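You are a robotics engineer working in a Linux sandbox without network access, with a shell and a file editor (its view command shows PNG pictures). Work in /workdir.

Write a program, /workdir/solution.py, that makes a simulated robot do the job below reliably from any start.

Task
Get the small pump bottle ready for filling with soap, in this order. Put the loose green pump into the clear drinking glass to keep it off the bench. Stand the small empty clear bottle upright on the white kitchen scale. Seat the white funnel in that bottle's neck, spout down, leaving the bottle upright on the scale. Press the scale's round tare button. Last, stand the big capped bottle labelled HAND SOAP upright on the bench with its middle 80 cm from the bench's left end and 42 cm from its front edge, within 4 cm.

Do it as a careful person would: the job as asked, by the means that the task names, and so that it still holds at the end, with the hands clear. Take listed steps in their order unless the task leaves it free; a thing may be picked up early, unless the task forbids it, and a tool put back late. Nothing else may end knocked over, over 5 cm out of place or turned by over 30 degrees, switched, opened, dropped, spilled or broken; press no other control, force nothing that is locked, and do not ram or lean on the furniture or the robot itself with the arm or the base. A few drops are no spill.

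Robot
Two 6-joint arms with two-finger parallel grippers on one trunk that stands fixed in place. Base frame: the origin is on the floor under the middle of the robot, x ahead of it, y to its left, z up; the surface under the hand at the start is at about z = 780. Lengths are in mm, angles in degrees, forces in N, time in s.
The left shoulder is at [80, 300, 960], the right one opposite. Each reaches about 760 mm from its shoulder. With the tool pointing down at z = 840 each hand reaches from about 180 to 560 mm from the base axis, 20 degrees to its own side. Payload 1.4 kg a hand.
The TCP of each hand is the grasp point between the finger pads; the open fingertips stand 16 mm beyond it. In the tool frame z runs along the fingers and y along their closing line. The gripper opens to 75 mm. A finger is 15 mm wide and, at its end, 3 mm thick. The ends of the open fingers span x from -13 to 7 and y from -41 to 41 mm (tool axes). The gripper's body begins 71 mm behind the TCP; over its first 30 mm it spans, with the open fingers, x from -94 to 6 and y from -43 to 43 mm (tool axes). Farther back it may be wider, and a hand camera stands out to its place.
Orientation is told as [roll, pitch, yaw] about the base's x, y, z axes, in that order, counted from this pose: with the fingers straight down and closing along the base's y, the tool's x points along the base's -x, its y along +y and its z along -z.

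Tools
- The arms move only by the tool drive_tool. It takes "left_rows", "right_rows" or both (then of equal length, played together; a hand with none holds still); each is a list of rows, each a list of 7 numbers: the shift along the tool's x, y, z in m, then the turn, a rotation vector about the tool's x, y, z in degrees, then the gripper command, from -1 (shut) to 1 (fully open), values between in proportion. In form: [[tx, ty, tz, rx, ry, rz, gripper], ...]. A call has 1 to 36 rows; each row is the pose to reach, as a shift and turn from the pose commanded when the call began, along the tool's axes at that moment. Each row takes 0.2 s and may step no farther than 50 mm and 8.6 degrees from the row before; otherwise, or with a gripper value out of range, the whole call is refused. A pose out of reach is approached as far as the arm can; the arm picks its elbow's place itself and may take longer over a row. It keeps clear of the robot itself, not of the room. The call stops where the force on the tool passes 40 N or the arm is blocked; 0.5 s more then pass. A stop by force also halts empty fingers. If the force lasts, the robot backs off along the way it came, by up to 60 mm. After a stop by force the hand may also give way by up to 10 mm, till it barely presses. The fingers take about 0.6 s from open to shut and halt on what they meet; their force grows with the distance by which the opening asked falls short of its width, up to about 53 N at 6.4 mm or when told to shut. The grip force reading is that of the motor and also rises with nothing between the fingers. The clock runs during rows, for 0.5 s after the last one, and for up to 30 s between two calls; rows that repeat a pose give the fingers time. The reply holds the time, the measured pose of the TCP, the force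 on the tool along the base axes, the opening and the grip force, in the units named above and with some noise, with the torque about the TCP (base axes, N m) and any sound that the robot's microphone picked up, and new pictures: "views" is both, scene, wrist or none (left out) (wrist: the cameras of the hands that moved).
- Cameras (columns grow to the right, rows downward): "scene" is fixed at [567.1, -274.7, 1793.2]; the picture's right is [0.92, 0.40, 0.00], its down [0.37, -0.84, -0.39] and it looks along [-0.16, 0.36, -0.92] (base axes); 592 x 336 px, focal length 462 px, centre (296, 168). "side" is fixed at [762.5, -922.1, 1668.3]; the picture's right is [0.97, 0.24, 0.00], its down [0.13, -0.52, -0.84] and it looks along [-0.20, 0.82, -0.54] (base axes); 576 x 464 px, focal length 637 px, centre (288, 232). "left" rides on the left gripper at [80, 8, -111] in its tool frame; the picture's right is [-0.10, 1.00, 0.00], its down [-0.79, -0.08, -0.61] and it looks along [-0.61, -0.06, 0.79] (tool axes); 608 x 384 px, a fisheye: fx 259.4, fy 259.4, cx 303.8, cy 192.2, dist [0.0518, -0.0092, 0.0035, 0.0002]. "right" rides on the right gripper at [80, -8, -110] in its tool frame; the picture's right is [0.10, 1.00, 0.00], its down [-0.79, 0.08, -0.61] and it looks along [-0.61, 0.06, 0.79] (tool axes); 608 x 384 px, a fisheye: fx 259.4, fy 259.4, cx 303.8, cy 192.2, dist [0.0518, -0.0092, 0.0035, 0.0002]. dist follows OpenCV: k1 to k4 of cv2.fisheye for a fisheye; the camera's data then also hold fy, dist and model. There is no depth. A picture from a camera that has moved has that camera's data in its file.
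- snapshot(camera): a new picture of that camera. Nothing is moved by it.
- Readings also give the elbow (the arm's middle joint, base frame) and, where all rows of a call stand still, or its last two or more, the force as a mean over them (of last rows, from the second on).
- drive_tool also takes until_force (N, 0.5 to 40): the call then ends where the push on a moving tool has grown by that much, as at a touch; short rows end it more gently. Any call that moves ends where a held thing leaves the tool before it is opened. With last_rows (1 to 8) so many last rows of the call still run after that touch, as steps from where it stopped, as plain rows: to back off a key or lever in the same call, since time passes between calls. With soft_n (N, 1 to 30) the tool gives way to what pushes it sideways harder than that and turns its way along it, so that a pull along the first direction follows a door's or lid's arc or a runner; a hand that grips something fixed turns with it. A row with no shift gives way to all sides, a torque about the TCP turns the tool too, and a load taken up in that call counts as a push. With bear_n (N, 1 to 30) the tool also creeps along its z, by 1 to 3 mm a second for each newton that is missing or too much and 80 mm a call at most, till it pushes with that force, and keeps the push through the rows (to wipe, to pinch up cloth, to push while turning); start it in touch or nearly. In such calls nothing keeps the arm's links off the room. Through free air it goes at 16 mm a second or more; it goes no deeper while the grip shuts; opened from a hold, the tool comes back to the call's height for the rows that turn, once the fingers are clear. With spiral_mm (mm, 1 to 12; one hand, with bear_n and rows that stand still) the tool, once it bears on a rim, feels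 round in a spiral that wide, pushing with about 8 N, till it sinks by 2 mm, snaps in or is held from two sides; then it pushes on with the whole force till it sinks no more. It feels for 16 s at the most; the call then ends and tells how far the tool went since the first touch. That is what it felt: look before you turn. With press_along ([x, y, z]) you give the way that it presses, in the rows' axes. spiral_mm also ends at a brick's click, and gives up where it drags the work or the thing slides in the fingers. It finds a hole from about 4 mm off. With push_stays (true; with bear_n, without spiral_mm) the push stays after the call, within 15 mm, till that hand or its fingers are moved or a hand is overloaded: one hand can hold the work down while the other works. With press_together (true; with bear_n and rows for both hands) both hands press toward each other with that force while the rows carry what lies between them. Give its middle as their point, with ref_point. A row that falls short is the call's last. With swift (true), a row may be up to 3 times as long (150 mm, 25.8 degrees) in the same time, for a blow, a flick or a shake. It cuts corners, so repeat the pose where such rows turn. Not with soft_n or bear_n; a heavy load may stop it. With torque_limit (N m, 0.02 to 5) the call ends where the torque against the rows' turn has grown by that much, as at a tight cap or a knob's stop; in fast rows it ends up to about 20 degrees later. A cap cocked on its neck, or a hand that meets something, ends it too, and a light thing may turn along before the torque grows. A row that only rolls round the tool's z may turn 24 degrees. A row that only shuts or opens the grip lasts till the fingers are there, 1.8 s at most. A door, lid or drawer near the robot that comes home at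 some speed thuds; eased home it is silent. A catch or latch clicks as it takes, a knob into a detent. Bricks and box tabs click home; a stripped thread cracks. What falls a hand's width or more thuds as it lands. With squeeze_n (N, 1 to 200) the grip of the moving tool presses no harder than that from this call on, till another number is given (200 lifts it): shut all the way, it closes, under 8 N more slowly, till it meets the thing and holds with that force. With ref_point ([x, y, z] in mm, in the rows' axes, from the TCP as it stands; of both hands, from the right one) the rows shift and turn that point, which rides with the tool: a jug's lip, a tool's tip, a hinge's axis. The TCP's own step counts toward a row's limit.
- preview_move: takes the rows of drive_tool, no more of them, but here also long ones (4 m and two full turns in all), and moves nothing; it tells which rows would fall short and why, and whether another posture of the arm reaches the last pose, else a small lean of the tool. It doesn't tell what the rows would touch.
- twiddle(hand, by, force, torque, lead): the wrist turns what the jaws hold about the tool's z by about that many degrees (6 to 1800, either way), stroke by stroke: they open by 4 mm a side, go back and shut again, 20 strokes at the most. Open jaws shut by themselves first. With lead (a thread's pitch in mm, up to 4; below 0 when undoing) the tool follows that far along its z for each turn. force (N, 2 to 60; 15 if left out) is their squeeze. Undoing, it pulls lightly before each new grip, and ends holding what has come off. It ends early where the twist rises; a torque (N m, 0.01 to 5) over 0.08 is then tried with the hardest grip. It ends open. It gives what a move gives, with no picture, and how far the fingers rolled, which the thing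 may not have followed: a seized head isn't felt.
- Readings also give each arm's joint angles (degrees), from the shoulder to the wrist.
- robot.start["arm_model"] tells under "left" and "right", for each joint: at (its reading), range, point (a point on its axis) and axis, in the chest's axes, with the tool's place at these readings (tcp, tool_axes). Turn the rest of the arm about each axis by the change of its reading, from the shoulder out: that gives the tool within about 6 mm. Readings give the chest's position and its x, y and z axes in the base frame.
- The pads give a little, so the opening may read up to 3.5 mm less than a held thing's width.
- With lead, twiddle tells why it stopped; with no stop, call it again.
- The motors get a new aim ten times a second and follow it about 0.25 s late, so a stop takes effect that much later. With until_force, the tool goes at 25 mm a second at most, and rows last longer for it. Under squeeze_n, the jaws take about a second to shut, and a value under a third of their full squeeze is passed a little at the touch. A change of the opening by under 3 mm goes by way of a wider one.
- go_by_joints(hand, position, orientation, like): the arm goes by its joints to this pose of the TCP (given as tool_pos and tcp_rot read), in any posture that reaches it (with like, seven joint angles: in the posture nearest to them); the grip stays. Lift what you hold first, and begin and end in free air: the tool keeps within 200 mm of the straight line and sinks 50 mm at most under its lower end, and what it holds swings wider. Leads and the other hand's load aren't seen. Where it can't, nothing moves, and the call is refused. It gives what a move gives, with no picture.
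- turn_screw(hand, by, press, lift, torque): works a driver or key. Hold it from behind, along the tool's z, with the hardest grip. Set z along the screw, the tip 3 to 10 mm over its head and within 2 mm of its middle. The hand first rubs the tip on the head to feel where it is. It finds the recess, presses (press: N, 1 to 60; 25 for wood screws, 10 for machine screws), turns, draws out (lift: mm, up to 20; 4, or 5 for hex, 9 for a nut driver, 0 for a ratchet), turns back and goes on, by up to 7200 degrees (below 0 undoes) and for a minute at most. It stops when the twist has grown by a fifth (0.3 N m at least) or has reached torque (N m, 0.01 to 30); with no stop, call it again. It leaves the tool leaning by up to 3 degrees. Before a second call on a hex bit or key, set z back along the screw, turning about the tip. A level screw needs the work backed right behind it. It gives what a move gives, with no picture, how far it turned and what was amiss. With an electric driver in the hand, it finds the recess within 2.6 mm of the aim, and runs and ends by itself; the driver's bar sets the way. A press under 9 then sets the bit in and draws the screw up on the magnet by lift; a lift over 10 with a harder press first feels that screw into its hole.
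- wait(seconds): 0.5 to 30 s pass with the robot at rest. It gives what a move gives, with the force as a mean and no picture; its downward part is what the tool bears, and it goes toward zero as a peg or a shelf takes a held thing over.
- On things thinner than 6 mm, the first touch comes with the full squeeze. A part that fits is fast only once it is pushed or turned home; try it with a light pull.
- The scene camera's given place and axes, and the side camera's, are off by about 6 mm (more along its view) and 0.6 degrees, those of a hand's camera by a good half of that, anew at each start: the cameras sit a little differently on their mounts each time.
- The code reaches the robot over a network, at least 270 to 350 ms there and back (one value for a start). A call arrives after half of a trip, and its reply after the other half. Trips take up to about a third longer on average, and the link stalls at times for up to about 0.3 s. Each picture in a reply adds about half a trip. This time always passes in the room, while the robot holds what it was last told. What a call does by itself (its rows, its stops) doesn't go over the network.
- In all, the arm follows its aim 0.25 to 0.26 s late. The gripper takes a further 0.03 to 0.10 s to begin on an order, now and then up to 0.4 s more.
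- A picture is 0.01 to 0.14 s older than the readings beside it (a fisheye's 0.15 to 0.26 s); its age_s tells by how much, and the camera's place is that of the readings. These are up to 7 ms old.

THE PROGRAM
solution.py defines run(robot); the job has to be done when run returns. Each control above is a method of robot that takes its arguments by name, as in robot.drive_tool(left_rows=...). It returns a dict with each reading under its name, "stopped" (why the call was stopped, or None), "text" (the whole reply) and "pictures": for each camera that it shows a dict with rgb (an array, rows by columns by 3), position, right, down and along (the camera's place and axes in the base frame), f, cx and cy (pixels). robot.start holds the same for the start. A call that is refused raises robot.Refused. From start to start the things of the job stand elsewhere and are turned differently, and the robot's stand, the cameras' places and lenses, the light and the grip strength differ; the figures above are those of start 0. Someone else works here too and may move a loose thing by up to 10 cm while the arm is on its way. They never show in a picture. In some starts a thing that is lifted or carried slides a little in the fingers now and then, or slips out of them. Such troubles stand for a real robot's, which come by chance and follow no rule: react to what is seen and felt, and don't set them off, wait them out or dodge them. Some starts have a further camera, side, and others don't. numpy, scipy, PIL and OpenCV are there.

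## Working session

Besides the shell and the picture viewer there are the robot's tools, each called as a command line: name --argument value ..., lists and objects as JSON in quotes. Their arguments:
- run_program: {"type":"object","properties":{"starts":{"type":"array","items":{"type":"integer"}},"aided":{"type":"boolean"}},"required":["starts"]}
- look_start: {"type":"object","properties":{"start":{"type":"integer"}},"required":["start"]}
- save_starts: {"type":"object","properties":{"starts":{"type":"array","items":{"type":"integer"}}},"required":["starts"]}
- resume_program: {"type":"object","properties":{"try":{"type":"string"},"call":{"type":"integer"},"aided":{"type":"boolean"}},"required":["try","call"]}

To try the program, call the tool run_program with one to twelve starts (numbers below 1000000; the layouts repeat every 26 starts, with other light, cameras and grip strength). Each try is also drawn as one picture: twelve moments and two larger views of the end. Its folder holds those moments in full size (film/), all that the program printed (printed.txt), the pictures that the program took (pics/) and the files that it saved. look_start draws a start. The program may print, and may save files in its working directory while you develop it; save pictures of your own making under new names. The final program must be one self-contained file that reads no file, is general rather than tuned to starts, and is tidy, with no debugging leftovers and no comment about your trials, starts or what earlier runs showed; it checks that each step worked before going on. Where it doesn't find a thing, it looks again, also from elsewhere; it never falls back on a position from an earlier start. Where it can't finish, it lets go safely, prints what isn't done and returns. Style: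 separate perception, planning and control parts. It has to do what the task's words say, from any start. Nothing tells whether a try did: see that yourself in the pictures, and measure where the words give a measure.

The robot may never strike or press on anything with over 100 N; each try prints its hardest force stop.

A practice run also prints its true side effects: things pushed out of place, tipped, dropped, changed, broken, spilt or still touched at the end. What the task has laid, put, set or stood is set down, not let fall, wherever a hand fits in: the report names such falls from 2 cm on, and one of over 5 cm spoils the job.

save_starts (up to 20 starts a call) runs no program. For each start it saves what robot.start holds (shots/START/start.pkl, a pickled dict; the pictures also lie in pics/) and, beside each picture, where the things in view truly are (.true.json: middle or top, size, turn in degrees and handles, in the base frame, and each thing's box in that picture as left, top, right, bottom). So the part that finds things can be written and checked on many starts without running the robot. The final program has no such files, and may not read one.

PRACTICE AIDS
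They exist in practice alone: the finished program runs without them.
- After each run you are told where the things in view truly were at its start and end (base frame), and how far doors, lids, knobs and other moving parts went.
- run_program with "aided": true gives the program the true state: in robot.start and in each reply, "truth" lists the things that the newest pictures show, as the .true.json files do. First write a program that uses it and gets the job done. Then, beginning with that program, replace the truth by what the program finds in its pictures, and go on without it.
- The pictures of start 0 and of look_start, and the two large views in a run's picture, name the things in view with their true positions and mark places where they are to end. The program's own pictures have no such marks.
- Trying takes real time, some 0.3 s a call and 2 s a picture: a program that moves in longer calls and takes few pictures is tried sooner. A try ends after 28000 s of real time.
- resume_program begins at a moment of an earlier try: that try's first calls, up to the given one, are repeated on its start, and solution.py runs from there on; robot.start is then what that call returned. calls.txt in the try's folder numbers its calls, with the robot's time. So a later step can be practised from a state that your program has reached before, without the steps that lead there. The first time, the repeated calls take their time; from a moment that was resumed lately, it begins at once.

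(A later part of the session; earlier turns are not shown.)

```bash
cd /workdir; sed -n 900,1400p solution.py
```

```text
        return self.strength / (1 + ((self.found - self.expected(state)) / (2.5 * self.noise)) ** 2) ** 2

    def merit(self, blur):
        """The profiles' worth for a search that is still that many pixels coarse."""
        wide = ndimage.maximum_filter1d(soft(self.profiles, 0.06), 2 * int(blur / self.STEP / 2) + 1, axis=1)
        return ndimage.gaussian_filter1d(wide, blur / self.STEP / 2, axis=1)


class Tracker:
    """Corrects the world so that the things' outlines fall on the edges in a picture.

    A state is a correction of the belief, in units of the belief's own doubt.
    """

    SEEN = 0.4

    def __init__(self, world):
        self.world = world
        self.random = np.random.default_rng(0)
        self.mounted, self.shown, self.poll = set(), {}, None

    def prepare(self, camera, data):
        """A picture with the robot masked; a hand's camera is first aligned on its own fingers."""
        world, picture = self.world, Picture(camera, data)
        if camera in HANDS and camera not in self.mounted and world.opening[camera] > FULL_OPENING - 0.5:
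            world.put("fingers", world.tool(camera), [0.2] * 6, camera, gripper_shape(camera))
            if self.observe(picture, ["fingers"]).get("fingers", 0) > 0.7:
                self.mounted.add(camera)
            del world.things["fingers"]
        world.mask_robot(picture)
        return picture

    def observe(self, picture, names=None, near=False):
        """Takes a picture in; tells, from 0 to 1, how well each thing in view was seen."""
        belief = self.world.belief
        mean, root = belief.mean.copy(), belief.root()
        state, spread = np.zeros(len(mean)), np.eye(len(mean))
        support = {}
        for stage in ("fine", "fine") if near else ("all", "all", "each", "fine"):
            belief.mean = mean + root @ state
            sightings = self.sightings(picture, names or list(self.world.things), root, state)
            if not sightings:
                belief.mean = mean
                return {}
            if stage == "all":
                state = self.search(list(sightings.values()), state, spread)
                spread = 0.3 * spread
                continue
            if stage == "each":
                support = self.search_each(sightings, state)
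            seen = [sighting for name, sighting in sightings.items() if near or support.get(name, 0) > self.SEEN]
            state, spread = self.fit(seen, state)
        belief.mean, belief.covariance = mean + root @ state, root @ spread @ root.T
        if {"bottle", "scale"} <= set(sightings):
            self.poll_bottle(picture)
        return {name: float(sighting.agreement(state).mean()) for name, sighting in sightings.items()}

    def keep_up(self, picture):
        """Like observe; but if most things are off at once, tries whether the arm has given way instead."""
        world, before = self.world, copy.deepcopy(self.world.belief)
        support = self.observe(picture)
        if picture.camera in HANDS and support and np.median(list(support.values())) < self.SEEN + 0.05:
            first, world.belief = world.belief, before
            world.belief.fade((picture.camera, "zero"), 1, [0.3, 1, 1.5, 1, 0.3, 0.3])
            again = self.observe(picture)
            if sum(value > support.get(name, 1) + 0.2 for name, value in again.items()) > 1:
                return again
            world.belief = first
        return support

    def poll_bottle(self, picture):
        """Collects the views of the bottle for as long as it stands at one place on the scale."""
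        bottle, foot = self.world.things["bottle"], self.world.position("bottle")
        if bottle.hand or lean(bottle.anchor) > 20 or foot[2] < BENCH_HEIGHT + SCALE_TOP / 2:
            self.poll = None
            return
        if not self.poll or length(foot - self.poll.centre) > Poll.REACH - 2:
            self.poll = Poll(bottle.shape, foot)
        self.poll.vote(picture, self.world.camera(picture))

    def reconsider_bottle(self):
        """Moves the bottle on the scale to where all views of it together put it, if that differs."""
        if self.poll:
            winner = self.poll.winner()
            change = inverse(self.world.pose("bottle")) @ winner
            if length(change[:2, 3]) > 2 or abs(wrapped(bearing(change[:3, 0]), 180)) > 20:
                self.world.put("bottle", winner, [1.5, 1.5, 0.3, 0.1, 0.1, 7])

    def distrust_bottle(self):
        """Allows for the bottle having been nudged."""
        self.world.doubt("bottle", [2, 2, 0, 0, 0, 8])
        self.poll = None

    def on_edges(self, pictures, name):
        """The share, and the number, of the points of a thing's outline that lie on edges in the pictures."""
        root = 0 * self.world.belief.covariance
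        state = np.zeros(len(root))
        agreements = [sighting.agreement(state) for picture in pictures
                      for sighting in self.sightings(picture, [name], root, state).values()]
        return sum(map(np.mean, agreements)) / len(pictures), sum(map(np.sum, agreements))

    def unexplained(self, picture, name):
        """A copy of a picture without the edges that belong to known things other than this one."""
        picture = copy.copy(picture)
        back, edges = inverse(self.world.camera(picture)), np.zeros_like(picture.open)
        for other, thing in self.world.things.items():
            if other != name:
                pose = back @ self.world.pose(other)
                outline = thing.shape.outline(inverse(pose)[:3, 3])
                half = outline.along * (3 if thing.shape.solids else 8)
                strokes = np.stack([outline.points - half, outline.points + half], axis=1)
                cv2.polylines(edges, picture.project(place(pose, strokes)).round().astype(np.int32), False, 1, 5)
        picture.open = picture.open * (1 - edges)
        return picture

    def try_out(self, picture, name, pose, spread):
        """How well a picture bears out that a thing rests near a pose, and the pose that fits best."""
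        with self.world.trial():
            self.world.rest(name, pose, spread)
            support = self.observe(picture, [name]).get(name, 0)
            return support * min(1, self.shown[name] / 0.4), self.world.pose(name)

    def sightings(self, picture, names, root, state):
        """The sightings of those of the things that are in view; also notes how much of each one shows."""
        world = self.world
        camera = world.camera(picture)
        back, eye = inverse(camera), camera[:3, 3]
        camera_motion = world.belief.sensitivity(lambda: world.camera(picture),
                                                 [picture.camera] + world.arm_groups(picture.camera))
        poses = {name: world.pose(name) for name in world.things}
        result = {}
        for name in names:
            thing, pose = world.things[name], poses[name]
            outline = thing.shape.outline(place(inverse(pose), eye))
            pixels, normals = picture.trace(outline, back @ pose)
            keep = np.unique(np.c_[pixels // 3, outline.cues], axis=0, return_index=True)[1]
            whole, keep = len(keep), keep[picture.shows(pixels[keep])]
            for other, other_pose in poses.items():
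                into = inverse(other_pose)
                hidden = world.things[other].shape.hides(place(into @ pose, outline.points[keep]), place(into, eye))
                keep = keep[~hidden]
            self.shown[name] = len(keep) / max(whole, 1)
            if len(keep) < 10:
                continue
            points, pixels, normals = place(pose, outline.points[keep]), pixels[keep], normals[keep]
            slopes = np.stack([((picture.project(place(back, points + 0.1 * axis)) - pixels) * normals).sum(axis=1) * 10
                               for axis in (X, Y, Z)], axis=1)
            motion = world.belief.sensitivity(lambda: world.pose(name), [name] + world.arm_groups(thing.hand))
            levers = slopes[:, :, None] * np.c_[points, np.ones(len(points))][:, None]
            gains = levers.reshape(-1, 12) @ (motion - camera_motion).reshape(-1, 12).T @ root
            noise = np.hypot(0.45, 0.45 * length(slopes))
            result[name] = Sighting(pixels, normals, outline.cues[keep], gains, noise, picture, state)
        return result

    def search(self, sightings, centre, spread):
        """The state near centre that lays most of the outlines on edges, by narrowing random trials."""
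        root = np.linalg.cholesky(spread + 1e-9 * np.eye(len(spread)))
        gains = np.vstack([sighting.gains for sighting in sightings]) @ root
        _, sizes, ways = np.linalg.svd(gains, full_matrices=False)
        ways = ways[:8] @ root.T
        extent = length(sizes) / np.sqrt(len(gains))
        middle, scatter = np.zeros(len(ways)), 2 * np.eye(len(ways))
        for blur in np.geomspace(np.clip(extent, 1.5, 12), 1.2, 8 if extent > 3 else 3):
            trials = self.random.multivariate_normal(middle, scatter, 1500 if extent > 3 else 300)
            scores = -0.3 * (trials**2).sum(axis=1)
            for sighting in sightings:
                offsets = sighting.expected(centre) + trials @ (sighting.gains @ ways.T).T
                scores += sighting.merit(blur)[sighting.rows, sighting.columns(offsets)].sum(axis=1)
            best = trials[np.argsort(-scores)[:len(trials) // 15]]
            middle, scatter = best.mean(axis=0), 1.4 * np.cov(best.T)
        return centre + middle @ ways

    def search_each(self, sightings, state):
        """Seeks each thing within the doubt that the others leave; tells how well it is seen."""
        support = {name: sighting.agreement(state).mean() for name, sighting in sightings.items()}
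        for name in sorted(sightings, key=support.get, reverse=True):
            sighting = sightings[name]
            others = [sightings[other] for other in sightings if other != name and support[other] > self.SEEN]
            fits = []
            for guess in (state, self.search([sighting], *self.fit(others, state))):
                sighting.match(guess)
                fitted = self.fit(others + [sighting], guess)[0]
                sighting.match(fitted)
                fits.append((sighting.agreement(fitted).mean(), fitted))
            support[name], fitted = max(fits, key=lambda fit: fit[0])
            sighting.match(fitted)
            if support[name] > self.SEEN:
                state[:] = fitted
        return support

    @staticmethod
    def fit(sightings, state):
        """The robust least-squares state for the matched edges, and its covariance."""
        for _ in range(6):
            normal, pull = np.eye(len(state)), np.zeros(len(state))
            for sighting in sightings:
                weighted = sighting.gains.T * (sighting.share * sighting.agreement(state) / sighting.noise**2)
                normal += weighted @ sighting.gains
                pull += weighted @ (sighting.found + sighting.gains @ sighting.now)
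            state = np.linalg.solve(normal, pull)
        return state, np.linalg.inv(normal)


def ramp(values, low, high):
    """Rises evenly from 0 at low to 1 at high."""
    return np.clip((values - low) / (high - low), 0, 1).astype(np.float32)


class Finder:
    """Searches one picture for things whose place is not known."""

    FARTHEST = 950.0

    def __init__(self, world, picture, earlier=None):
        self.world, self.picture = world, copy.copy(picture)
        self.picture.open = picture.open.copy()
        camera = world.camera(picture)
        self.eye, self.back = camera[:3, 3], inverse(camera)
        self.tints = self.tint_maps() | {"changed": self.change_map(earlier)}
        self.tints |= {"not " + name: 1 - tint for name, tint in self.tints.items()}

    def tint_maps(self):
        """How much each pixel shows each tint, judged against the bench ahead; the scale passes for wood."""
        picture = self.picture
        images = [cv2.GaussianBlur(image, (0, 0), blur) for image, blur in (
            (np.log(picture.grey + 12), 1), (picture.warmth, 1), (picture.greenness, 1),
            (length(picture.grey_curve), 1.2))]
        bench = self.pixels(lattice(spaced(350, 750, 12), spaced(-350, 350, 12), [BENCH_HEIGHT]))
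        bench = bench[picture.shows(bench)]
        light, warmth, green, busy = (image - np.median(picture.sample(image, bench) if len(bench) > 50 else image)
                                      for image in images)
        lit = ramp(light, -1.3, -0.9)
        grey = lit * ramp(-warmth, 0.01, 0.045) * ramp(-green, -0.15, -0.1)
        wood = lit * ramp(warmth, -0.075, -0.04) * ramp(-warmth, -0.3, -0.2)
        if "scale" in self.world.things:
            corners = self.pixels(self.world.position("scale", SHAPES["scale"].surface()))
            cv2.fillConvexPoly(wood, cv2.convexHull(corners.round().astype(np.int32)), 0.8)
        return {"grey": grey, "white": grey * ramp(light, -0.1, 0.3), "wood": wood, "busy": ramp(busy, 0.004, 0.03),
                "greenish": ramp(green, 0.08, 0.18), "green": ramp(green, 0.25, 0.55)}

    def change_map(self, earlier):
        """How much each pixel differs from an earlier picture; without one, all count as changed."""
        if not earlier:
            return np.ones_like(self.picture.grey)
        ratio = cv2.GaussianBlur(np.log((self.picture.rgb + 12) / (earlier.rgb + 12)), (0, 0), 0.8)
        change = cv2.GaussianBlur(length(ratio - np.median(ratio, axis=(0, 1))), (0, 0), 1.5)
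        return ramp(change - 1.5 * np.median(change), 0.01, 0.07)

    def pixels(self, points):
        return self.picture.project(place(self.back, points))

    def rate(self, name, look, rest, spots):
        """How much the picture looks like the thing resting so at each of the spots."""
        picture, scores = self.picture, np.ones(len(spots))
        for patch in look.patches:
            alive = scores > 0
            pixels = self.pixels(spots[alive, None] + place(rest, patch.points))
            values = picture.sample(self.tints[patch.tint], pixels, cv2.INTER_LINEAR)
            scores[alive] *= 1 - patch.weight * (1 - np.where(picture.shows(pixels), values, 0.4).mean(axis=1))
            scores[scores < 0.14] = 0
        alive = np.flatnonzero(scores)
        tiles = (spots[alive] // (0.15 * (self.eye[2] - BENCH_HEIGHT))) @ (1000, 1, 0)
        for tile in np.unique(tiles):
            group = alive[tiles == tile]
            scores[group] = np.sqrt(scores[group]) * picture.fits(SHAPES[name], self.back, rest, spots[group])
        return scores

    def spots(self, look, near, within):
        """A grid over the bench around a place, as far as the look's first tint shows close by."""
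        steps = spaced(-1.5 * within, 1.5 * within, look.grid)
        spots = self.world.grounded(near + lattice(steps, steps, [0]))
        spots = spots[(self.world.depth(spots) > 20) & (length(spots[:, :2]) < self.FARTHEST)]
        patch, shown = look.patches[0], np.zeros(len(spots), bool)
        for angle in look.turns[::1 + len(look.turns) * len(patch.points) // 100]:
            pixels = self.pixels(spots[:, None] + place(turn(angle * Z) @ look.rest, patch.points))
            values = self.picture.sample(self.tints[patch.tint], pixels, cv2.INTER_LINEAR)
            shown |= (values * self.picture.shows(pixels)).mean(axis=1) > 0.25
        return spots[shown]

    def find(self, name, looks, near, within):
        """The likeliest poses of a thing with their scores, best first; a score halves at that distance."""
        found = [(score / (1 + (length(pose[:2, 3] - near[:2]) / within) ** 2), pose)
                 for look in looks for score, pose in self.best(name, look, self.spots(look, near, within), look.turns)]
        return sorted(found, key=lambda result: -result[0])

    def find_front(self):
        """Where the bench begins, straight ahead of the robot."""
        return self.best("front", FRONT_LOOK, spaced(0, 700, 4)[:, None] * X + BENCH_HEIGHT * Z, FRONT_LOOK.turns)

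    def find_end(self):
        """Where the front edge meets the bench's left end."""
        front = self.world.pose("front")
        return self.best("end", END_LOOK, place(front, spaced(200, 1400, 2)[:, None] * Y), [bearing(front[:3, 0])])

    def best(self, name, look, spots, turns):
        """The few best poses, well apart, among the spots and turns, with their scores."""
        scores = np.array([self.rate(name, look, turn(angle * Z) @ look.rest, spots) for angle in turns])
        found = []
        while len(found) < 6 and scores.any():
            which, spot = np.unravel_index(scores.argmax(), scores.shape)
            found.append(self.refine(name, look, turns[which], spots[spot]))
            scores[:, length(spots - spots[spot]) < 25] = 0
        return sorted(found, key=lambda result: -result[0])

    def refine(self, name, look, angle, spot):
        """The best score and pose on a finer grid around a spot and a turn."""
        steps = np.linspace(-look.grid, look.grid, 7)
        spots = spot + lattice(steps, steps, [0])
        results = []
        for extra in np.linspace(-0.5, 0.5, 5) * (look.turns[1] - look.turns[0]) if len(look.turns) > 1 else [0]:
            rest = turn((angle + extra) * Z) @ look.rest
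            scores = self.rate(name, look, rest, spots)
            results.append((scores.max(), shift(spots[scores.argmax()]) @ rest))
        return max(results, key=lambda result: result[0])

    def map_clutter(self):
        """Marks the columns on the bench that show no wood from their foot up, and nothing ruled out."""
        clutter = self.world.clutter
        spots, heights = clutter.spots(), np.arange(0, 200, 20)
        pixels = self.pixels(spots[:, None] + heights[:, None] * Z)
        filled = self.picture.shows(pixels) & (self.picture.sample(self.tints["wood"], pixels, cv2.INTER_LINEAR) < 0.5)
        filled[self.world.depth(spots) < 20] = False
        tops = ndimage.grey_opening(20.0 * filled.cumprod(axis=1).sum(axis=1).reshape(clutter.CELLS), 3)
        clutter.heights = ndimage.grey_dilation(np.where(tops > 0, BENCH_HEIGHT + tops, 0), 5)

    def rule_out(self, names):
        """Keeps known things from being taken for others."""
        for name in names:
            for solid in SHAPES[name].solids:
                self.picture.cover(place(self.back @ self.world.pose(name), solid.surface), 1)


# ======================================================================================
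# Planning
# ======================================================================================

STAND = Shape([Block((-100, -448, 800), (158, 448, 852)), Block((-70, -45, 852), (30, 45, 1600)),
               Block((15, 255, 852), (105, 345, 960)), Block((15, -345, 852), (105, -255, 960))])
UPPER_ARM = Block((-42, -45, -45), (42, 45, 299))
HOVER = 75.0
SAFE_HEIGHT = BENCH_HEIGHT + SOAP_TOP + 15
OPENINGS = {"pump": 50.0, "bottle": FULL_OPENING, "funnel": FULL_OPENING, "soap": FULL_OPENING}
BASES = {"pump": "glass", "bottle": "scale", "funnel": "bottle"}
SOAP_FROM_LEFT, SOAP_FROM_FRONT = 800.0, 420.0
FUNNEL_DEPTH = 35.0
TOW_OPENING, TOW_STROKE = 40.0, 120.0
FINGER_CORNER = np.array([6.0, 0.0, FINGER_TIP])


@dataclass(frozen=True)
class Stage:
    """A height over its rest at which a thing is halted and looked at, and the sideways miss allowed there."""
    height: float
    allowed: float
    in_neck: bool = False


DESCENTS = {
    "pump": [Stage(GLASS_TOP - GLASS_FLOOR + 20, 8), Stage(45, 14), Stage(1, 16)],
    "bottle": [Stage(22, 10), Stage(-3, 14)],
    "funnel": [Stage(FUNNEL_DEPTH + 20, 6), Stage(FUNNEL_DEPTH + 8, 1.2), Stage(FUNNEL_DEPTH - 10, 6, in_neck=True),
               Stage(1, 7)],
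    "soap": [Stage(25, 14), Stage(-4, 18)],
    "aside": [Stage(20, 16), Stage(-3, 20)],
}


@dataclass(frozen=True)
class Hold:
    """Where along its axis a thing is gripped, how far beyond the grasp point, and the opening that it leaves."""
    height: float
    depth: float
    widths: tuple
    cost: float = 0.0


STANDING_HOLDS = {
    "bottle": [Hold(72, 0, (33, 52)), Hold(86, 6, (33, 52), 2.5)],
    "funnel": [Hold(70, 2, (58, 67)), Hold(70, 10, (58, 67), 4)],
    "soap": [Hold(169, 5, (27, 35)), Hold(169, 10, (27, 35), 4)],
}
LYING_HOLDS = {
    "pump": [Hold(0, 0, (23, 32))],
    "bottle": [Hold(72, 0, (33, 52)), Hold(25, 6, (33, 52), 3), Hold(120, 6, (19, 29), 3)],
    "funnel": [Hold(69, 2, (58, 67)), Hold(65, 9, (58, 67), 3), Hold(24, 6, (7, 16), 4)],
    "soap": [Hold(105, 0, (61, 69)), Hold(65, 6, (61, 69), 3)],
}


@dataclass
class Option:
    """A tool pose for one hand, with the pose of the thing that it holds, and how it holds it."""
    cost: float
    hand: str
    tool: np.ndarray
    thing: np.ndarray = None
    hold: Hold = None


def cheapest(options, extra_cost, leeway=0.0):
    """The option that costs least, to within the leeway, once its dearly reckoned extra cost is added."""
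    best = Option(np.inf, None, None)
    for option in sorted(options, key=lambda option: option.cost):
        if option.cost + leeway >= best.cost:
            break
        option.cost += extra_cost(option)
        best = min(best, option, key=lambda option: option.cost)
    return best if best.hand else None


def holding(rest, grip):
    """The tool pose that has a held thing at a rest, spun about its axis to have the fingers close along y."""
    return rest @ turn((90 - bearing(grip[1, :3])) * Z) @ inverse(grip)


class Planner:
    """Chooses hands, poses and routes that are within reach and clear of everything."""

    JOINT_MARGIN, RIM_MARGIN = 3.0, 7.0

    def __init__(self, world):
        self.world = world

    # ---- reach and room

    def straight_on(self, hand, point):
        """The heading from a hand's shoulder to a point."""
        return bearing(point - self.world.chains[hand].base)

    def posture(self, hand, tool):
        """The joint angles for a tool pose. Where a joint would end, the turn gives way, and the place
        of the grasp point, or of a held thing's foot, is kept."""
        world, chain, held = self.world, self.world.chains[hand], self.world.held(hand)
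        wanted = world.angles_for(hand, tool)
        point = place(world.grip(held), SHAPES[held].foot()) if held else 0 * Z
        low, high = Chain.LOW + self.JOINT_MARGIN, Chain.HIGH - self.JOINT_MARGIN
        angles = np.clip(wanted, low, high)
        for _ in range(4 * (angles != wanted).any()):
            levers = chain.levers(angles, point) * ((low < angles) & (angles < high))
            miss = place(tool - world.tool(hand, angles), point)
            angles = np.clip(angles + levers.T @ np.linalg.solve(levers @ levers.T + 2 * np.eye(3), miss), low, high)
        return angles

    def line(self, hand, last, first=None):
        """The joint angles along a straight line to a pose, from another or from where the tool is."""
        first = self.world.tool(hand) if first is None else first
        return [self.posture(hand, pose) for pose in straight(first, last)]

    def dipped(self, hand, depth):
        """The joint angles that lower a held thing's foot a little with the least turning of the joints."""
        world, held = self.world, self.world.held(hand)
        angles, foot = world.angles[hand], place(world.grip(held), SHAPES[held].foot())
        levers = world.chains[hand].levers(angles + world.joint_errors(hand, angles), foot)
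        return angles - depth * np.linalg.pinv(levers) @ Z

    def gaps(self, hand, angles, opening=None, ignore=()):
        """The gaps from the arm, and from what it holds, to each obstacle."""
        world, held = self.world, self.world.held(hand)
        bodies = {"arm": np.vstack(world.pieces(hand, angles, opening))}
        if held:
            bodies["load"] = place(world.tool(hand, angles) @ world.grip(held), SHAPES[held].surface())
        other_arm = None if self.is_parked(OTHER[hand]) else cKDTree(np.vstack(world.pieces(OTHER[hand])))
        links = world.links(hand, angles)
        camera = place(links[TOOL_LINK], CAMERA_BODY)
        gaps = {("camera", "robot"): np.minimum(STAND.distance(camera),
                                                UPPER_ARM.distance(place(inverse(links[1]), camera))).min()}
        for body, points in bodies.items():
            points = points[length(points - world.chains[hand].base) > 170]
            gaps[body, "stand"] = STAND.distance(points).min()
            gaps[body, "bench"] = points[:, 2].min() - BENCH_HEIGHT
            gaps[body, "clutter"] = world.clutter.gap(points)
            if other_arm is not None:
                gaps[body, "other arm"] = other_arm.query(points)[0].min() - 50
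            for name, thing in world.things.items():
                if thing.shape.solids and name != held and name not in ignore:
                    local = place(inverse(world.pose(name)), points)
                    distances = length(local)
                    gaps[body, name] = thing.shape.distance(local[distances < distances.min() + 160]).min()
        return gaps

    def strain(self, hand, tools, opening=None, target=None, ignore=()):
        """The cost of taking tool poses: grows near joint ends and obstacles, infinite if impossible."""
        postures, slack = [], np.inf
        for tool in tools:
            postures.append(self.world.angles_for(hand, tool))
            slack = min(slack, self.world.chains[hand].slack(postures[-1]))
            if slack < self.JOINT_MARGIN:
                return np.inf
        costs = {}
        for angles in postures:
            for (body, obstacle), gap in self.gaps(hand, angles, opening, ignore).items():
                if body == "load":
                    continue
                if obstacle == "clutter":
                    cost = 8.0 * (gap < 0)
                elif obstacle in (target, "bench"):
                    cost = np.inf if gap < (self.RIM_MARGIN if obstacle == "glass" else 0) else 0
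                else:
                    cost = np.inf if gap < 2 else 8 * max(0, 1 - gap / 35) ** 2
                costs[obstacle] = max(cost, costs.get(obstacle, 0))
        return sum(costs.values()) + 4 * max(0, 1 - slack / 20) ** 2
```

```bash
cd /workdir; sed -n 1400,1900p solution.py
```

```text
        return sum(costs.values()) + 4 * max(0, 1 - slack / 20) ** 2

    def route(self, hand, start, goal):
        """Joint angles that lead from start to goal, as low as is clear; a held thing goes in straight lines."""
        world = self.world
        first, last = world.tool(hand, start), world.tool(hand, goal)
        ends = [(pose[:3, 3], self.gaps(hand, angles)) for pose, angles in ((first, start), (last, goal))]
        low, high = sorted((first[2, 3], last[2, 3]))
        routes = []
        for level in [low] + [high + extra for extra in (0, 30, 60, 100, 150, 200, 260)]:
            up, over = (raised(pose, max(0, level - pose[2, 3])) for pose in (first, last))
            path = self.line(hand, up, first)
            if world.held(hand):
                path += self.line(hand, over, up)
            else:
                path += list(spaced(path[-1], self.posture(hand, over), 4))
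            path += self.line(hand, last, over)
            lack = 0.0
            for angles in path:
                position = world.tool(hand, angles)[:3, 3]
                for key, gap in self.gaps(hand, angles).items():
                    wanted = 18 if key in (("load", "bench"), ("load", "scale")) else 30
                    wanted = min([wanted] + [gaps[key] - 2 + 0.2 * length(position - end) for end, gaps in ends])
                    lack = max(lack, min(wanted - gap, 5) if key[1] == "clutter" else wanted - gap)
            routes.append((lack, level, path))
            if lack == 0:
                break
        return min(routes, key=lambda route: route[:2])[2]

    @staticmethod
    def parked(hand):
        return np.array([85.0 if hand == "left" else -85.0, -35.0, 105.0, 70.0, 0.0, 0.0])

    def is_parked(self, hand):
        return abs(self.world.angles[hand] - self.parked(hand)).max() < 5

    # ---- looking

    def view(self, point, distance, swing=0.0, hands=HANDS, best_tilt=20):
        """A pose from which a hand's camera sees a point past the fingers, swung round it if it can be."""
        options = []
        for hand, extra, tilt, scale in itertools.product(hands, range(-90, 91, 15), range(0, 71, 10),
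                                                          (0.8, 1, 1.25, 1.6, 2)):
            sight = CAMERA_PLACE + scale * distance * unit(np.array([-0.27, 0, 1]))
            tool = shift(point) @ pointing(self.straight_on(hand, point) + swing + extra, tilt) @ shift(-sight)
            low = max(0, SAFE_HEIGHT - tool[2, 3])
            options.append(Option((abs(extra) + abs(tilt - best_tilt) + low) / 25 + 3 * abs(np.log(scale)), hand, tool))
        return cheapest(options, lambda option: self.strain(option.hand, [option.tool, raised(option.tool, -25)]))

    # ---- grasping

    def grasps(self, name, pose):
        """The tool poses that would hold a thing across its axis and keep the fingers off the ground."""
        standing = name in STANDING_HOLDS and lean(pose) < 20
        fingers = np.vstack(hand_pieces("right", OPENINGS[name])[:2])
        if standing:
            ways = list(itertools.product(range(10, 106, 5), range(-90, 91, 15), [1]))
        else:
            fans = [([0], [-180]), ([10, 20], range(-180, 180, 30)), ([30, 40], range(-180, 180, 15)),
                    (range(45, 66, 5), range(-75, 76, 15))]
            ways = [way for tilts, extras in fans for way in itertools.product(tilts, extras, (1, -1))]
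        options = []
        for hold, hand in itertools.product((STANDING_HOLDS if standing else LYING_HOLDS)[name], HANDS):
            point = place(pose, hold.height * Z)
            ground = self.world.grounded(point)[2]
            for tilt, extra, side in ways:
                ahead = pointing(self.straight_on(hand, point) + extra, tilt)[:3, 2]
                tool = aimed(point, ahead, side * np.cross(pose[:3, 2], ahead)) @ shift(3 * X)
                back = max(hold.depth, (ground + 4 - place(tool, fingers)[:, 2].min()) / max(-ahead[2], 0.1))
                cost = abs(extra) / 60 + abs(tilt - 35) / 20 if standing else tilt / 40 + 6 * abs(tool[2, 1])
                if back < 11:
                    options.append(Option(cost + hold.cost, hand, backed(tool, back), pose, hold))
        return options

    def best_grasp(self, name, pose, onward, known, leeway=0.0):
        """The best grasp of a thing at a pose for which onward finds a way to set it down."""
        def cost(option):
            grip = inverse(option.tool) @ pose
            key = (option.hand, option.hold, round(np.degrees(np.arctan2(-grip[0, 2], -grip[2, 2])) / 5))
            if not known.get(key, True):
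                return np.inf
            strain = self.strain(option.hand, [option.tool, backed(option.tool, HOVER), raised(option.tool, 20)],
                                 OPENINGS[name], name)
            if strain < np.inf and key not in known:
                known[key] = onward(name, option.hand, grip)
            return strain + known[key].cost if known.get(key) else np.inf

        with self.world.trial():
            self.world.put(name, pose, [0] * 6)
            return cheapest(self.grasps(name, pose), cost, leeway)

    def grasp(self, name):
        """The best grasp from which the thing can be set down where it belongs."""
        return self.best_grasp(name, self.world.pose(name), self.release, {})

    def relay(self, name):
        """A grasp, and a place to lay the thing down from which it can be taken to where it belongs."""
        releases, second_grasps = {}, {}

        def then(rest):
            if rest.tobytes() not in second_grasps and len(second_grasps) < 60:
                second_grasps[rest.tobytes()] = self.best_grasp(name, rest, self.release, releases, 1.5)
            return second_grasps[rest.tobytes()].cost if second_grasps.get(rest.tobytes()) else np.inf

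        def lay_down(name, hand, grip):
            return self.aside(name, hand, grip, then, 4.0)

        grasp = self.best_grasp(name, self.world.pose(name), lay_down, {}, 6.0)
        return grasp and (grasp, lay_down(name, grasp.hand, inverse(grasp.tool) @ grasp.thing))

    def adjusted(self, name, grasp):
        """A grasp's tool pose, shifted and turned along with the thing as it is now known."""
        pose = self.world.pose(name)
        point = place(inverse(grasp.thing), grasp.tool[:3, 3]) * Z
        twist = np.degrees(np.cross(grasp.thing[:3, 2], pose[:3, 2])) * Z
        return shift(place(pose, point)) @ turn(twist) @ shift(-place(grasp.thing, point)) @ grasp.tool

    def pinch(self, name):
        """The best pose to pinch the top of a lying funnel's rim, which a hand can do from farther off."""
        pose, options = self.world.pose(name), []
        if name != "funnel" or not 20 < lean(pose) < 110:
            return None
        up = unit(Z - pose[2, 2] * pose[:3, 2])
        point = place(pose, FUNNEL_TOP * Z) + FUNNEL_RIM * up
        fingers = np.vstack(hand_pieces("right", TOW_OPENING)[:2])
        for hand, tilt, extra, side in itertools.product(HANDS, range(40, 86, 5), range(-90, 91, 10), (1, -1)):
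            ahead = pointing(self.straight_on(hand, point) + extra, tilt)[:3, 2]
            tool = aimed(point, ahead, side * up) @ shift((6, 0, -3))
            head_on = -ahead @ pose[:3, 2]
            if head_on > 0.5 and SHAPES[name].solids[0].wall_distance(place(inverse(pose) @ tool, fingers)).min() > 5:
                options.append(Option(10 * (1 - head_on) + abs(extra) / 60, hand, tool, pose))

        def extra_cost(option):
            end = self.towed(option.hand, option.tool)
            tools = [option.tool, backed(option.tool, HOVER), end, backed(end, HOVER / 2)]
            return self.strain(option.hand, tools, TOW_OPENING, None, [name])

        return cheapest(options, extra_cost)

    def towed(self, hand, tool):
        """Where a stroke from a pose toward the hand's shoulder ends."""
        return shift(place(turn(self.straight_on(hand, tool[:3, 3]) * Z), -TOW_STROKE * X)) @ tool

    # ---- setting down

    def goal(self, name):
        """The place where a thing's foot belongs."""
        world = self.world
        if name == "soap":
            front = world.pose("front")
            left_end = place(inverse(front), world.position("end"))[1]
            return place(front, (SOAP_FROM_FRONT, left_end - SOAP_FROM_LEFT, 0))
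        return world.position(BASES[name], {"pump": GLASS_FLOOR * Z, "bottle": PAN,
                                            "funnel": (BOTTLE_TOP - FUNNEL_DEPTH) * Z}[name])

    def in_glass(self, heading, slant):
        """The pose of the pump with its tube's tip in the glass and its head leaning toward a heading."""
        return (shift(self.goal("pump")) @ turn(heading * Z) @ shift(-0.87 * slant * X) @ turn(slant * Y)
                @ shift(-PUMP_TIP * Z))

    def seats(self, name):
        """The poses that a thing may have when it rests in the thing that it belongs in."""
        if name == "pump" and "glass" in self.world.things:
            return [self.in_glass(heading, 37) @ turn(spin * Z)
                    for heading in range(0, 360, 20) for spin in range(0, 360, 60)]
        return [shift(self.goal(name))] if name == "funnel" and "bottle" in self.world.things else []

    def release(self, name, hand, grip):
        """The best tool pose that has a thing, held so, where it belongs."""
        goal, button = self.goal(name), self.world.position("scale", BUTTON)
        straight_on = self.straight_on(hand, goal)
        options = []
        for extra in range(-135, 136, 15):
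            if name == "pump":
                rests = [(3 - abs(slant) / 10, self.in_glass(straight_on + extra, slant))
                         for slant in range(-30, 31, 10)]
                rests = [(cost + max(0, 2 - length(rest[:2, 3] - button[:2]) / 70), rest) for cost, rest in rests]
            else:
                rests = [(way / 8, shift(goal) @ turn(straight_on * Z) @ shift(-way * X) @ turn(extra * Z))
                         for way in {"bottle": (0, 15, 30), "funnel": (0,), "soap": (0, 8, 16)}[name]]
            options += [Option(cost + abs(extra) / 60, hand, holding(rest, grip), rest) for cost, rest in rests]
        return cheapest(options, lambda option: self.strain(
            hand, [option.tool, raised(option.tool, DESCENTS[name][0].height), backed(option.tool, HOVER)],
            OPENINGS[name], "glass" if name == "pump" else None, [name]))

    def aside(self, name, hand, grip, then=lambda rest: 0, leeway=0.5):
        """The best tool pose that has a thing, held so, resting on a free part of the bench."""
        world, shape = self.world, SHAPES[name]
        spots = lattice(spaced(200, 700, 50), spaced(-500, 500, 50), [BENCH_HEIGHT])
        tilts = {"pump": {87: 0}, "funnel": {67: 0}}.get(name, {0: 0, 90: 2}) | {45: 15, 20: 20}
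        attitudes = [(abs(tilt), shape.resting(turn(tilt * Y))) for tilt in {*tilts, *np.negative(list(tilts))}]
        here, options = world.middle(name), []
        for spot in spots[world.depth(spots) > 90]:
            room = min(thing.shape.distance(place(inverse(world.pose(other)), spot + 15 * Z))
                       for other, thing in world.things.items() if thing.shape.solids and other != name)
            if room < 85 or world.clutter.gap(spot + disc(60, 5)) < 0:
                continue
            cost = length(spot - here) / 300 + abs(length(spot - world.chains[hand].base) - 430) / 60
            for extra, (tilt, attitude) in itertools.product(range(-120, 121, 30), attitudes):
                rest = shift(spot) @ turn((self.straight_on(hand, spot) + extra) * Z) @ attitude
                options.append(Option(cost + tilts[tilt], hand, holding(rest, grip), rest))

        def extra_cost(option):
            strain = self.strain(hand, [option.tool, raised(option.tool, 25), backed(option.tool, HOVER)],
                                 OPENINGS[name], None, [name])
            return strain + then(option.thing) if strain < 3 else np.inf

        return cheapest(options, extra_cost, leeway)

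    def room_below(self, hand):
        """How far a hand can sink before it, or what it holds, meets something."""
        tool = self.world.tool(hand)
        return next((depth for depth in range(0, 400, 4)
                     if min(self.gaps(hand, self.posture(hand, raised(tool, -depth))).values()) < 0), 0)

    # ---- pressing

    def press(self):
        """The best pose that has the corner of the shut fingers on the tare button."""
        button = self.world.position("scale", BUTTON)
        options = []
        for hand, extra, tilt in itertools.product(HANDS, range(-135, 136, 15), range(15, 51, 5)):
            tool = shift(button) @ pointing(self.straight_on(hand, button) + extra, tilt) @ shift(-FINGER_CORNER)
            options.append(Option(abs(extra) / 60 + abs(tilt - 30) / 20, hand, tool))
        return cheapest(options, lambda option: self.strain(
            option.hand, [option.tool, raised(option.tool, 50)], 0.0, "scale"))


class Descent:
    """The way of a held thing down to a rest; a rest that is for good moves along with the goal."""

    def __init__(self, planner, name, rest, for_good):
        self.planner, self.world, self.name = planner, planner.world, name
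        self.first_rest, self.first_goal = rest, planner.goal(name) if for_good else None
        self.bases = [BASES[name]] if for_good and name in BASES else []
        self.stages = DESCENTS[name if for_good else "aside"]
        self.top = self.stages[0].height

    def rest(self):
        return shift(0 if self.first_goal is None else self.planner.goal(self.name) - self.first_goal) @ self.first_rest

    def tool(self, height):
        return raised(holding(self.rest(), self.world.grip(self.name)), height)

    def miss(self):
        """Where the thing's foot is, counted from where it is to rest."""
        return place(self.world.pose(self.name) - self.rest(), SHAPES[self.name].foot())

    def slant(self):
        return lean(inverse(self.rest()) @ self.world.pose(self.name))


# ======================================================================================
# Control
# ======================================================================================


class Trouble(Exception):
    """Something did not work out."""


@dataclass
class Leg:
    """Joint angles to go along by about step mm a row, and the weight in N that is borne at their end."""
    path: list
    step: float
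    load: float = None
    least_rows: int = 0


class Arm:
    """Drives one arm along joint paths, leading its soft joints by what friction and load hold back."""

    FRICTION = np.array([0.2, 0.3, 0.18, 0.3, 0.33, 0.22])
    FRICTION_PER_BURDEN = np.array([0.0, 0.2, 0.23, 0.35, 0.0, 0.0])
    SAG = np.array([0.0, -0.09, -0.13, 0.08, 0.0, 0.0])
    GIVE_PER_NM = np.array([0.0, 0.72, 0.72, 5.7, 5.7, 5.7])
    TAKE_UP = 0.3
    ROWS_PER_CALL = 36

    def __init__(self, robot, world, hand):
        self.robot, self.world, self.hand, self.chain = robot, world, hand, world.chains[hand]
        self.commanded = self.chain.tool(world.angles[hand])
        self.opening, self.load, self.reply = FULL_OPENING, 0.0, robot.start
        self.free_moves = np.inf

    def send(self, poses, **options):
        """Commands one row for each pose."""
        for first in range(0, len(poses), self.ROWS_PER_CALL):
            part = poses[first:first + self.ROWS_PER_CALL]
            rows = [np.r_[as_six(inverse(self.commanded) @ pose) / np.repeat((1000, 1), 3),
                          2 * self.opening / FULL_OPENING - 1].tolist() for pose in part]
            try:
                self.reply = self.robot.drive_tool(**{self.hand + "_rows": rows}, **options)
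            except self.robot.Refused as refusal:
                raise Trouble(f"a move was refused: {refusal}") from refusal
            self.world.read(self.reply)
            self.commanded = part[-1]
            if self.reply["stopped"] or "out of reach" in self.reply["text"]:
                self.free_moves = 0
            if reason := self.reply["stopped"]:
                self.commanded, self.load = self.chain.tool(self.world.angles[self.hand]), 0.0
                raise Trouble(reason)

    def follow(self, *legs):
        """Goes along legs without a halt, and ends at rest."""
        angles, poses = self.world.angles[self.hand], [self.commanded]
        lead = self.chain.solve(self.commanded) - angles - self.load * self.lift_lead(angles)
        for leg in legs:
            load = self.load if leg.load is None else leg.load
            rows = self.paced(np.vstack([angles, *leg.path]), leg)
            for row, borne in zip(rows, np.linspace(self.load, load, len(rows) + 1)[1:]):
                friction = self.FRICTION + self.FRICTION_PER_BURDEN * abs(Chain.burdens(row))
                sliding = self.SAG + np.sign(row - angles) * friction
                lead = sliding + (lead - sliding) * np.exp(-abs(row - angles) / self.TAKE_UP)
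                led = np.clip(row + lead + borne * self.lift_lead(row), Chain.LOW, Chain.HIGH)
                poses += self.small_steps(poses[-1], self.chain.tool(led))
                angles = row
            self.load = load
        self.send(poses[1:] + poses[-1:])

    def paced(self, path, leg):
        """The joint angles of each row along a path, easing in and out."""
        tools = [self.chain.tool(angles) for angles in path]
        changes = np.array([as_six(inverse(a) @ b) for a, b in itertools.pairwise(tools)])
        travel = np.r_[0, np.cumsum(np.maximum(length(changes[:, :3]), 5.5 * length(changes[:, 3:])))]
        count = max(int(travel[-1] / leg.step) + 3, leg.least_rows)
        paces = np.minimum(3, np.minimum(np.arange(count), np.arange(count)[::-1]) + 1)
        marks = travel[-1] * np.cumsum(paces) / paces.sum()
        return np.stack([np.interp(marks, travel, column) for column in path.T], axis=1)

    @staticmethod
    def small_steps(first, last):
        change = as_six(inverse(first) @ last)
        count = int(max(length(change[:3]) / 48, length(change[3:]) / 8.2)) + 1
        return [first @ nudge(change * share) for share in np.linspace(0, 1, count + 1)[1:]]

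    def lift_lead(self, angles):
        """The lead of the joints that bears one newton at the tool."""
        return self.GIVE_PER_NM * np.degrees(self.chain.levers(angles)[2]) / 1000

    def resettle(self, wanted):
        """After a stop or a row that fell short, learns the commanded pose again from how free moves end."""
        angles = self.world.angles[self.hand]
        miss = as_six(inverse(self.chain.tool(wanted)) @ self.chain.tool(angles))
        if length(miss[:3]) > 17 or length(miss[3:]) > 5:
            self.free_moves = 0
        self.commanded = self.chain.tool(self.chain.solve(self.commanded) + (angles - wanted) / max(self.free_moves, 1))
        self.free_moves += 1

    def grip(self, opening, squeeze=200):
        self.opening = opening
        self.send([self.commanded] * 2, squeeze_n=squeeze)


class Pilot:
    """Takes the hands along planned ways; a hand that is not needed is parked beside the robot."""

    def __init__(self, robot, world, planner):
        self.world, self.planner = world, planner
        self.arms = {hand: Arm(robot, world, hand) for hand in HANDS}
        self.last_out = None

    def travel(self, hand, angles):
        """Goes to joint angles by a route clear of everything."""
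        path = self.planner.route(hand, self.world.angles[hand], angles)
        self.arms[hand].follow(Leg(path, 18 if self.world.held(hand) else 40))
        self.arms[hand].resettle(angles)

    def park(self, *hands):
        for hand in sorted(hands, key=lambda hand: hand != self.last_out):
            if not self.planner.is_parked(hand):
                self.travel(hand, self.planner.parked(hand))

    def go(self, hand, tool):
        """Brings a hand out to a pose; the other one makes room unless it holds something."""
        if not self.world.held(OTHER[hand]):
            self.park(OTHER[hand])
        self.last_out = hand
        self.travel(hand, self.planner.posture(hand, tool))

    def move(self, hand, tool, step=10, within=np.inf, load=None):
        """Goes straight to a pose, and makes up for what it misses by more than the given distance."""
        self.arms[hand].follow(Leg(self.planner.line(hand, tool), step, load))
        tool = self.world.tool(hand, self.planner.posture(hand, tool))
        for _ in range(4):
            now = self.world.tool(hand)
            if not within < length((tool - now)[:3, 3] * (1, 1, 0.5)) < 12:
                break
            change = as_six(inverse(now) @ tool) * np.repeat((1, 0.25), 3)
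            self.arms[hand].follow(Leg(self.planner.line(hand, now @ nudge(change)), step))

    def dip(self, hand, depth):
        """Lowers a held thing a little; it sways less than in a straight move, in which joints offset each other."""
        self.arms[hand].follow(Leg([self.planner.dipped(hand, depth)], 6))

    def heave(self, hand, tool, lift, weight):
        """Lifts, carries and lowers a heavy thing in one go: an arm that halts under it counts as blocked."""
        planner, over = self.planner, raised(tool, lift)
        up = planner.line(hand, raised(self.world.tool(hand), lift))
        across = planner.route(hand, up[-1], planner.posture(hand, over))
        self.arms[hand].follow(Leg(up, 40, weight, 9), Leg(across, 40, weight, 15),
                               Leg(planner.line(hand, tool, over), 40, 0.0, 11))

    def rise(self, hand):
        """Lifts the hand straight up, till it and what it holds are higher than the things of the job."""
        tool = self.world.tool(hand)
        lowest = place(tool, np.vstack([FINGER, CAMERA_BODY]))[:, 2].min()
        if held := self.world.held(hand):
            lowest = min(lowest, self.world.position(held, SHAPES[held].foot())[2])
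        if lowest < SAFE_HEIGHT:
            self.move(hand, raised(tool, SAFE_HEIGHT + 10 - lowest), 20)


# ======================================================================================
# The job
# ======================================================================================


class Scout:
    """Takes pictures, from wherever it needs to, and keeps the world up to date with them."""

    SURE, LOST = 0.58, 0.28

    def __init__(self, robot, world, planner, pilot):
        self.robot, self.world, self.planner, self.pilot = robot, world, planner, pilot
        self.tracker = Tracker(world)
        self.fixed_cameras = [camera for camera in ("scene", "side") if camera in robot.start["pictures"]]
        self.overview, self.usual_support, self.last_seen_in = None, {}, {}
        self.lost, self.missed = {}, set()

    def picture(self, camera):
        return self.tracker.prepare(camera, self.robot.snapshot(camera=camera)["pictures"][camera])

    def view(self, point, distance, swing=0.0, hands=HANDS):
        """A picture of a point from a hand's camera, or None if no hand can get one."""
        plan = self.planner.view(point, distance, swing, hands)
        if plan:
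            self.pilot.go(plan.hand, plan.tool)
        return plan and self.picture(plan.hand)

    def second_camera(self, hand, point, swing):
        """A camera that watches a point where a hand works: the other hand's, if it can get there."""
        plan = self.planner.view(point, 280, swing, [OTHER[hand]], best_tilt=50)
        if plan:
            self.pilot.go(plan.hand, plan.tool)
        return plan.hand if plan else "scene"

    @staticmethod
    def convincing(name):
        """The support in a hand's picture from which a thing counts as found."""
        return 0.42 if name == "bottle" else 0.52

    # ---- the first look round

    def clear_view(self):
        """Takes both hands straight up from where they start, and out of the way."""
        for hand in HANDS:
            self.tracker.prepare(hand, self.robot.start["pictures"][hand])
        for hand in HANDS:
            path = self.planner.line(hand, raised(self.world.tool(hand), 150))
            self.pilot.arms[hand].follow(Leg(path + list(spaced(path[-1], self.planner.parked(hand), 4)), 40))

    def survey(self):
        """Finds the bench and the things, and learns how the arms and cameras truly stand."""
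        world = self.world
        self.pilot.park(*HANDS)
        world.things.clear()
        self.overview = self.picture("scene")
        self.find_front()
        finder = Finder(world, self.overview)
        for name, looks in LOOKS.items():
            for _, pose in finder.find(name, looks[:1], world.centre(), 600)[:1]:
                world.rest(name, pose, 30)
                finder.rule_out([name])
        self.take_overview()
        supports = [self.align(hand) for hand in HANDS[::-1]]
        self.find_end()
        self.last_seen_in.clear()
        for name in LOOKS:
            if max(support.get(name, 0) for support in supports) < self.convincing(name):
                self.locate(name, world.centre(), 600)
        self.take_overview()
        self.review()

    def find_front(self):
        """Finds the bench's front edge."""
        ahead = np.array([300.0, 0.0, BENCH_HEIGHT])
        pictures = itertools.chain([self.overview], map(self.picture, self.fixed_cameras[1:]),
                                   (self.view(ahead, 400, 0, [hand]) for hand in HANDS))
        for picture in filter(None, pictures):
            for score, pose in Finder(self.world, picture).find_front()[:1]:
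                if score > 0.3:
                    self.world.rest("front", pose, 30)
                    self.tracker.observe(picture, ["front"], near=True)
                    return
        raise Trouble("the bench's front edge was not found")

    def find_end(self):
        """Finds the bench's left end by looking along its front edge."""
        world = self.world
```

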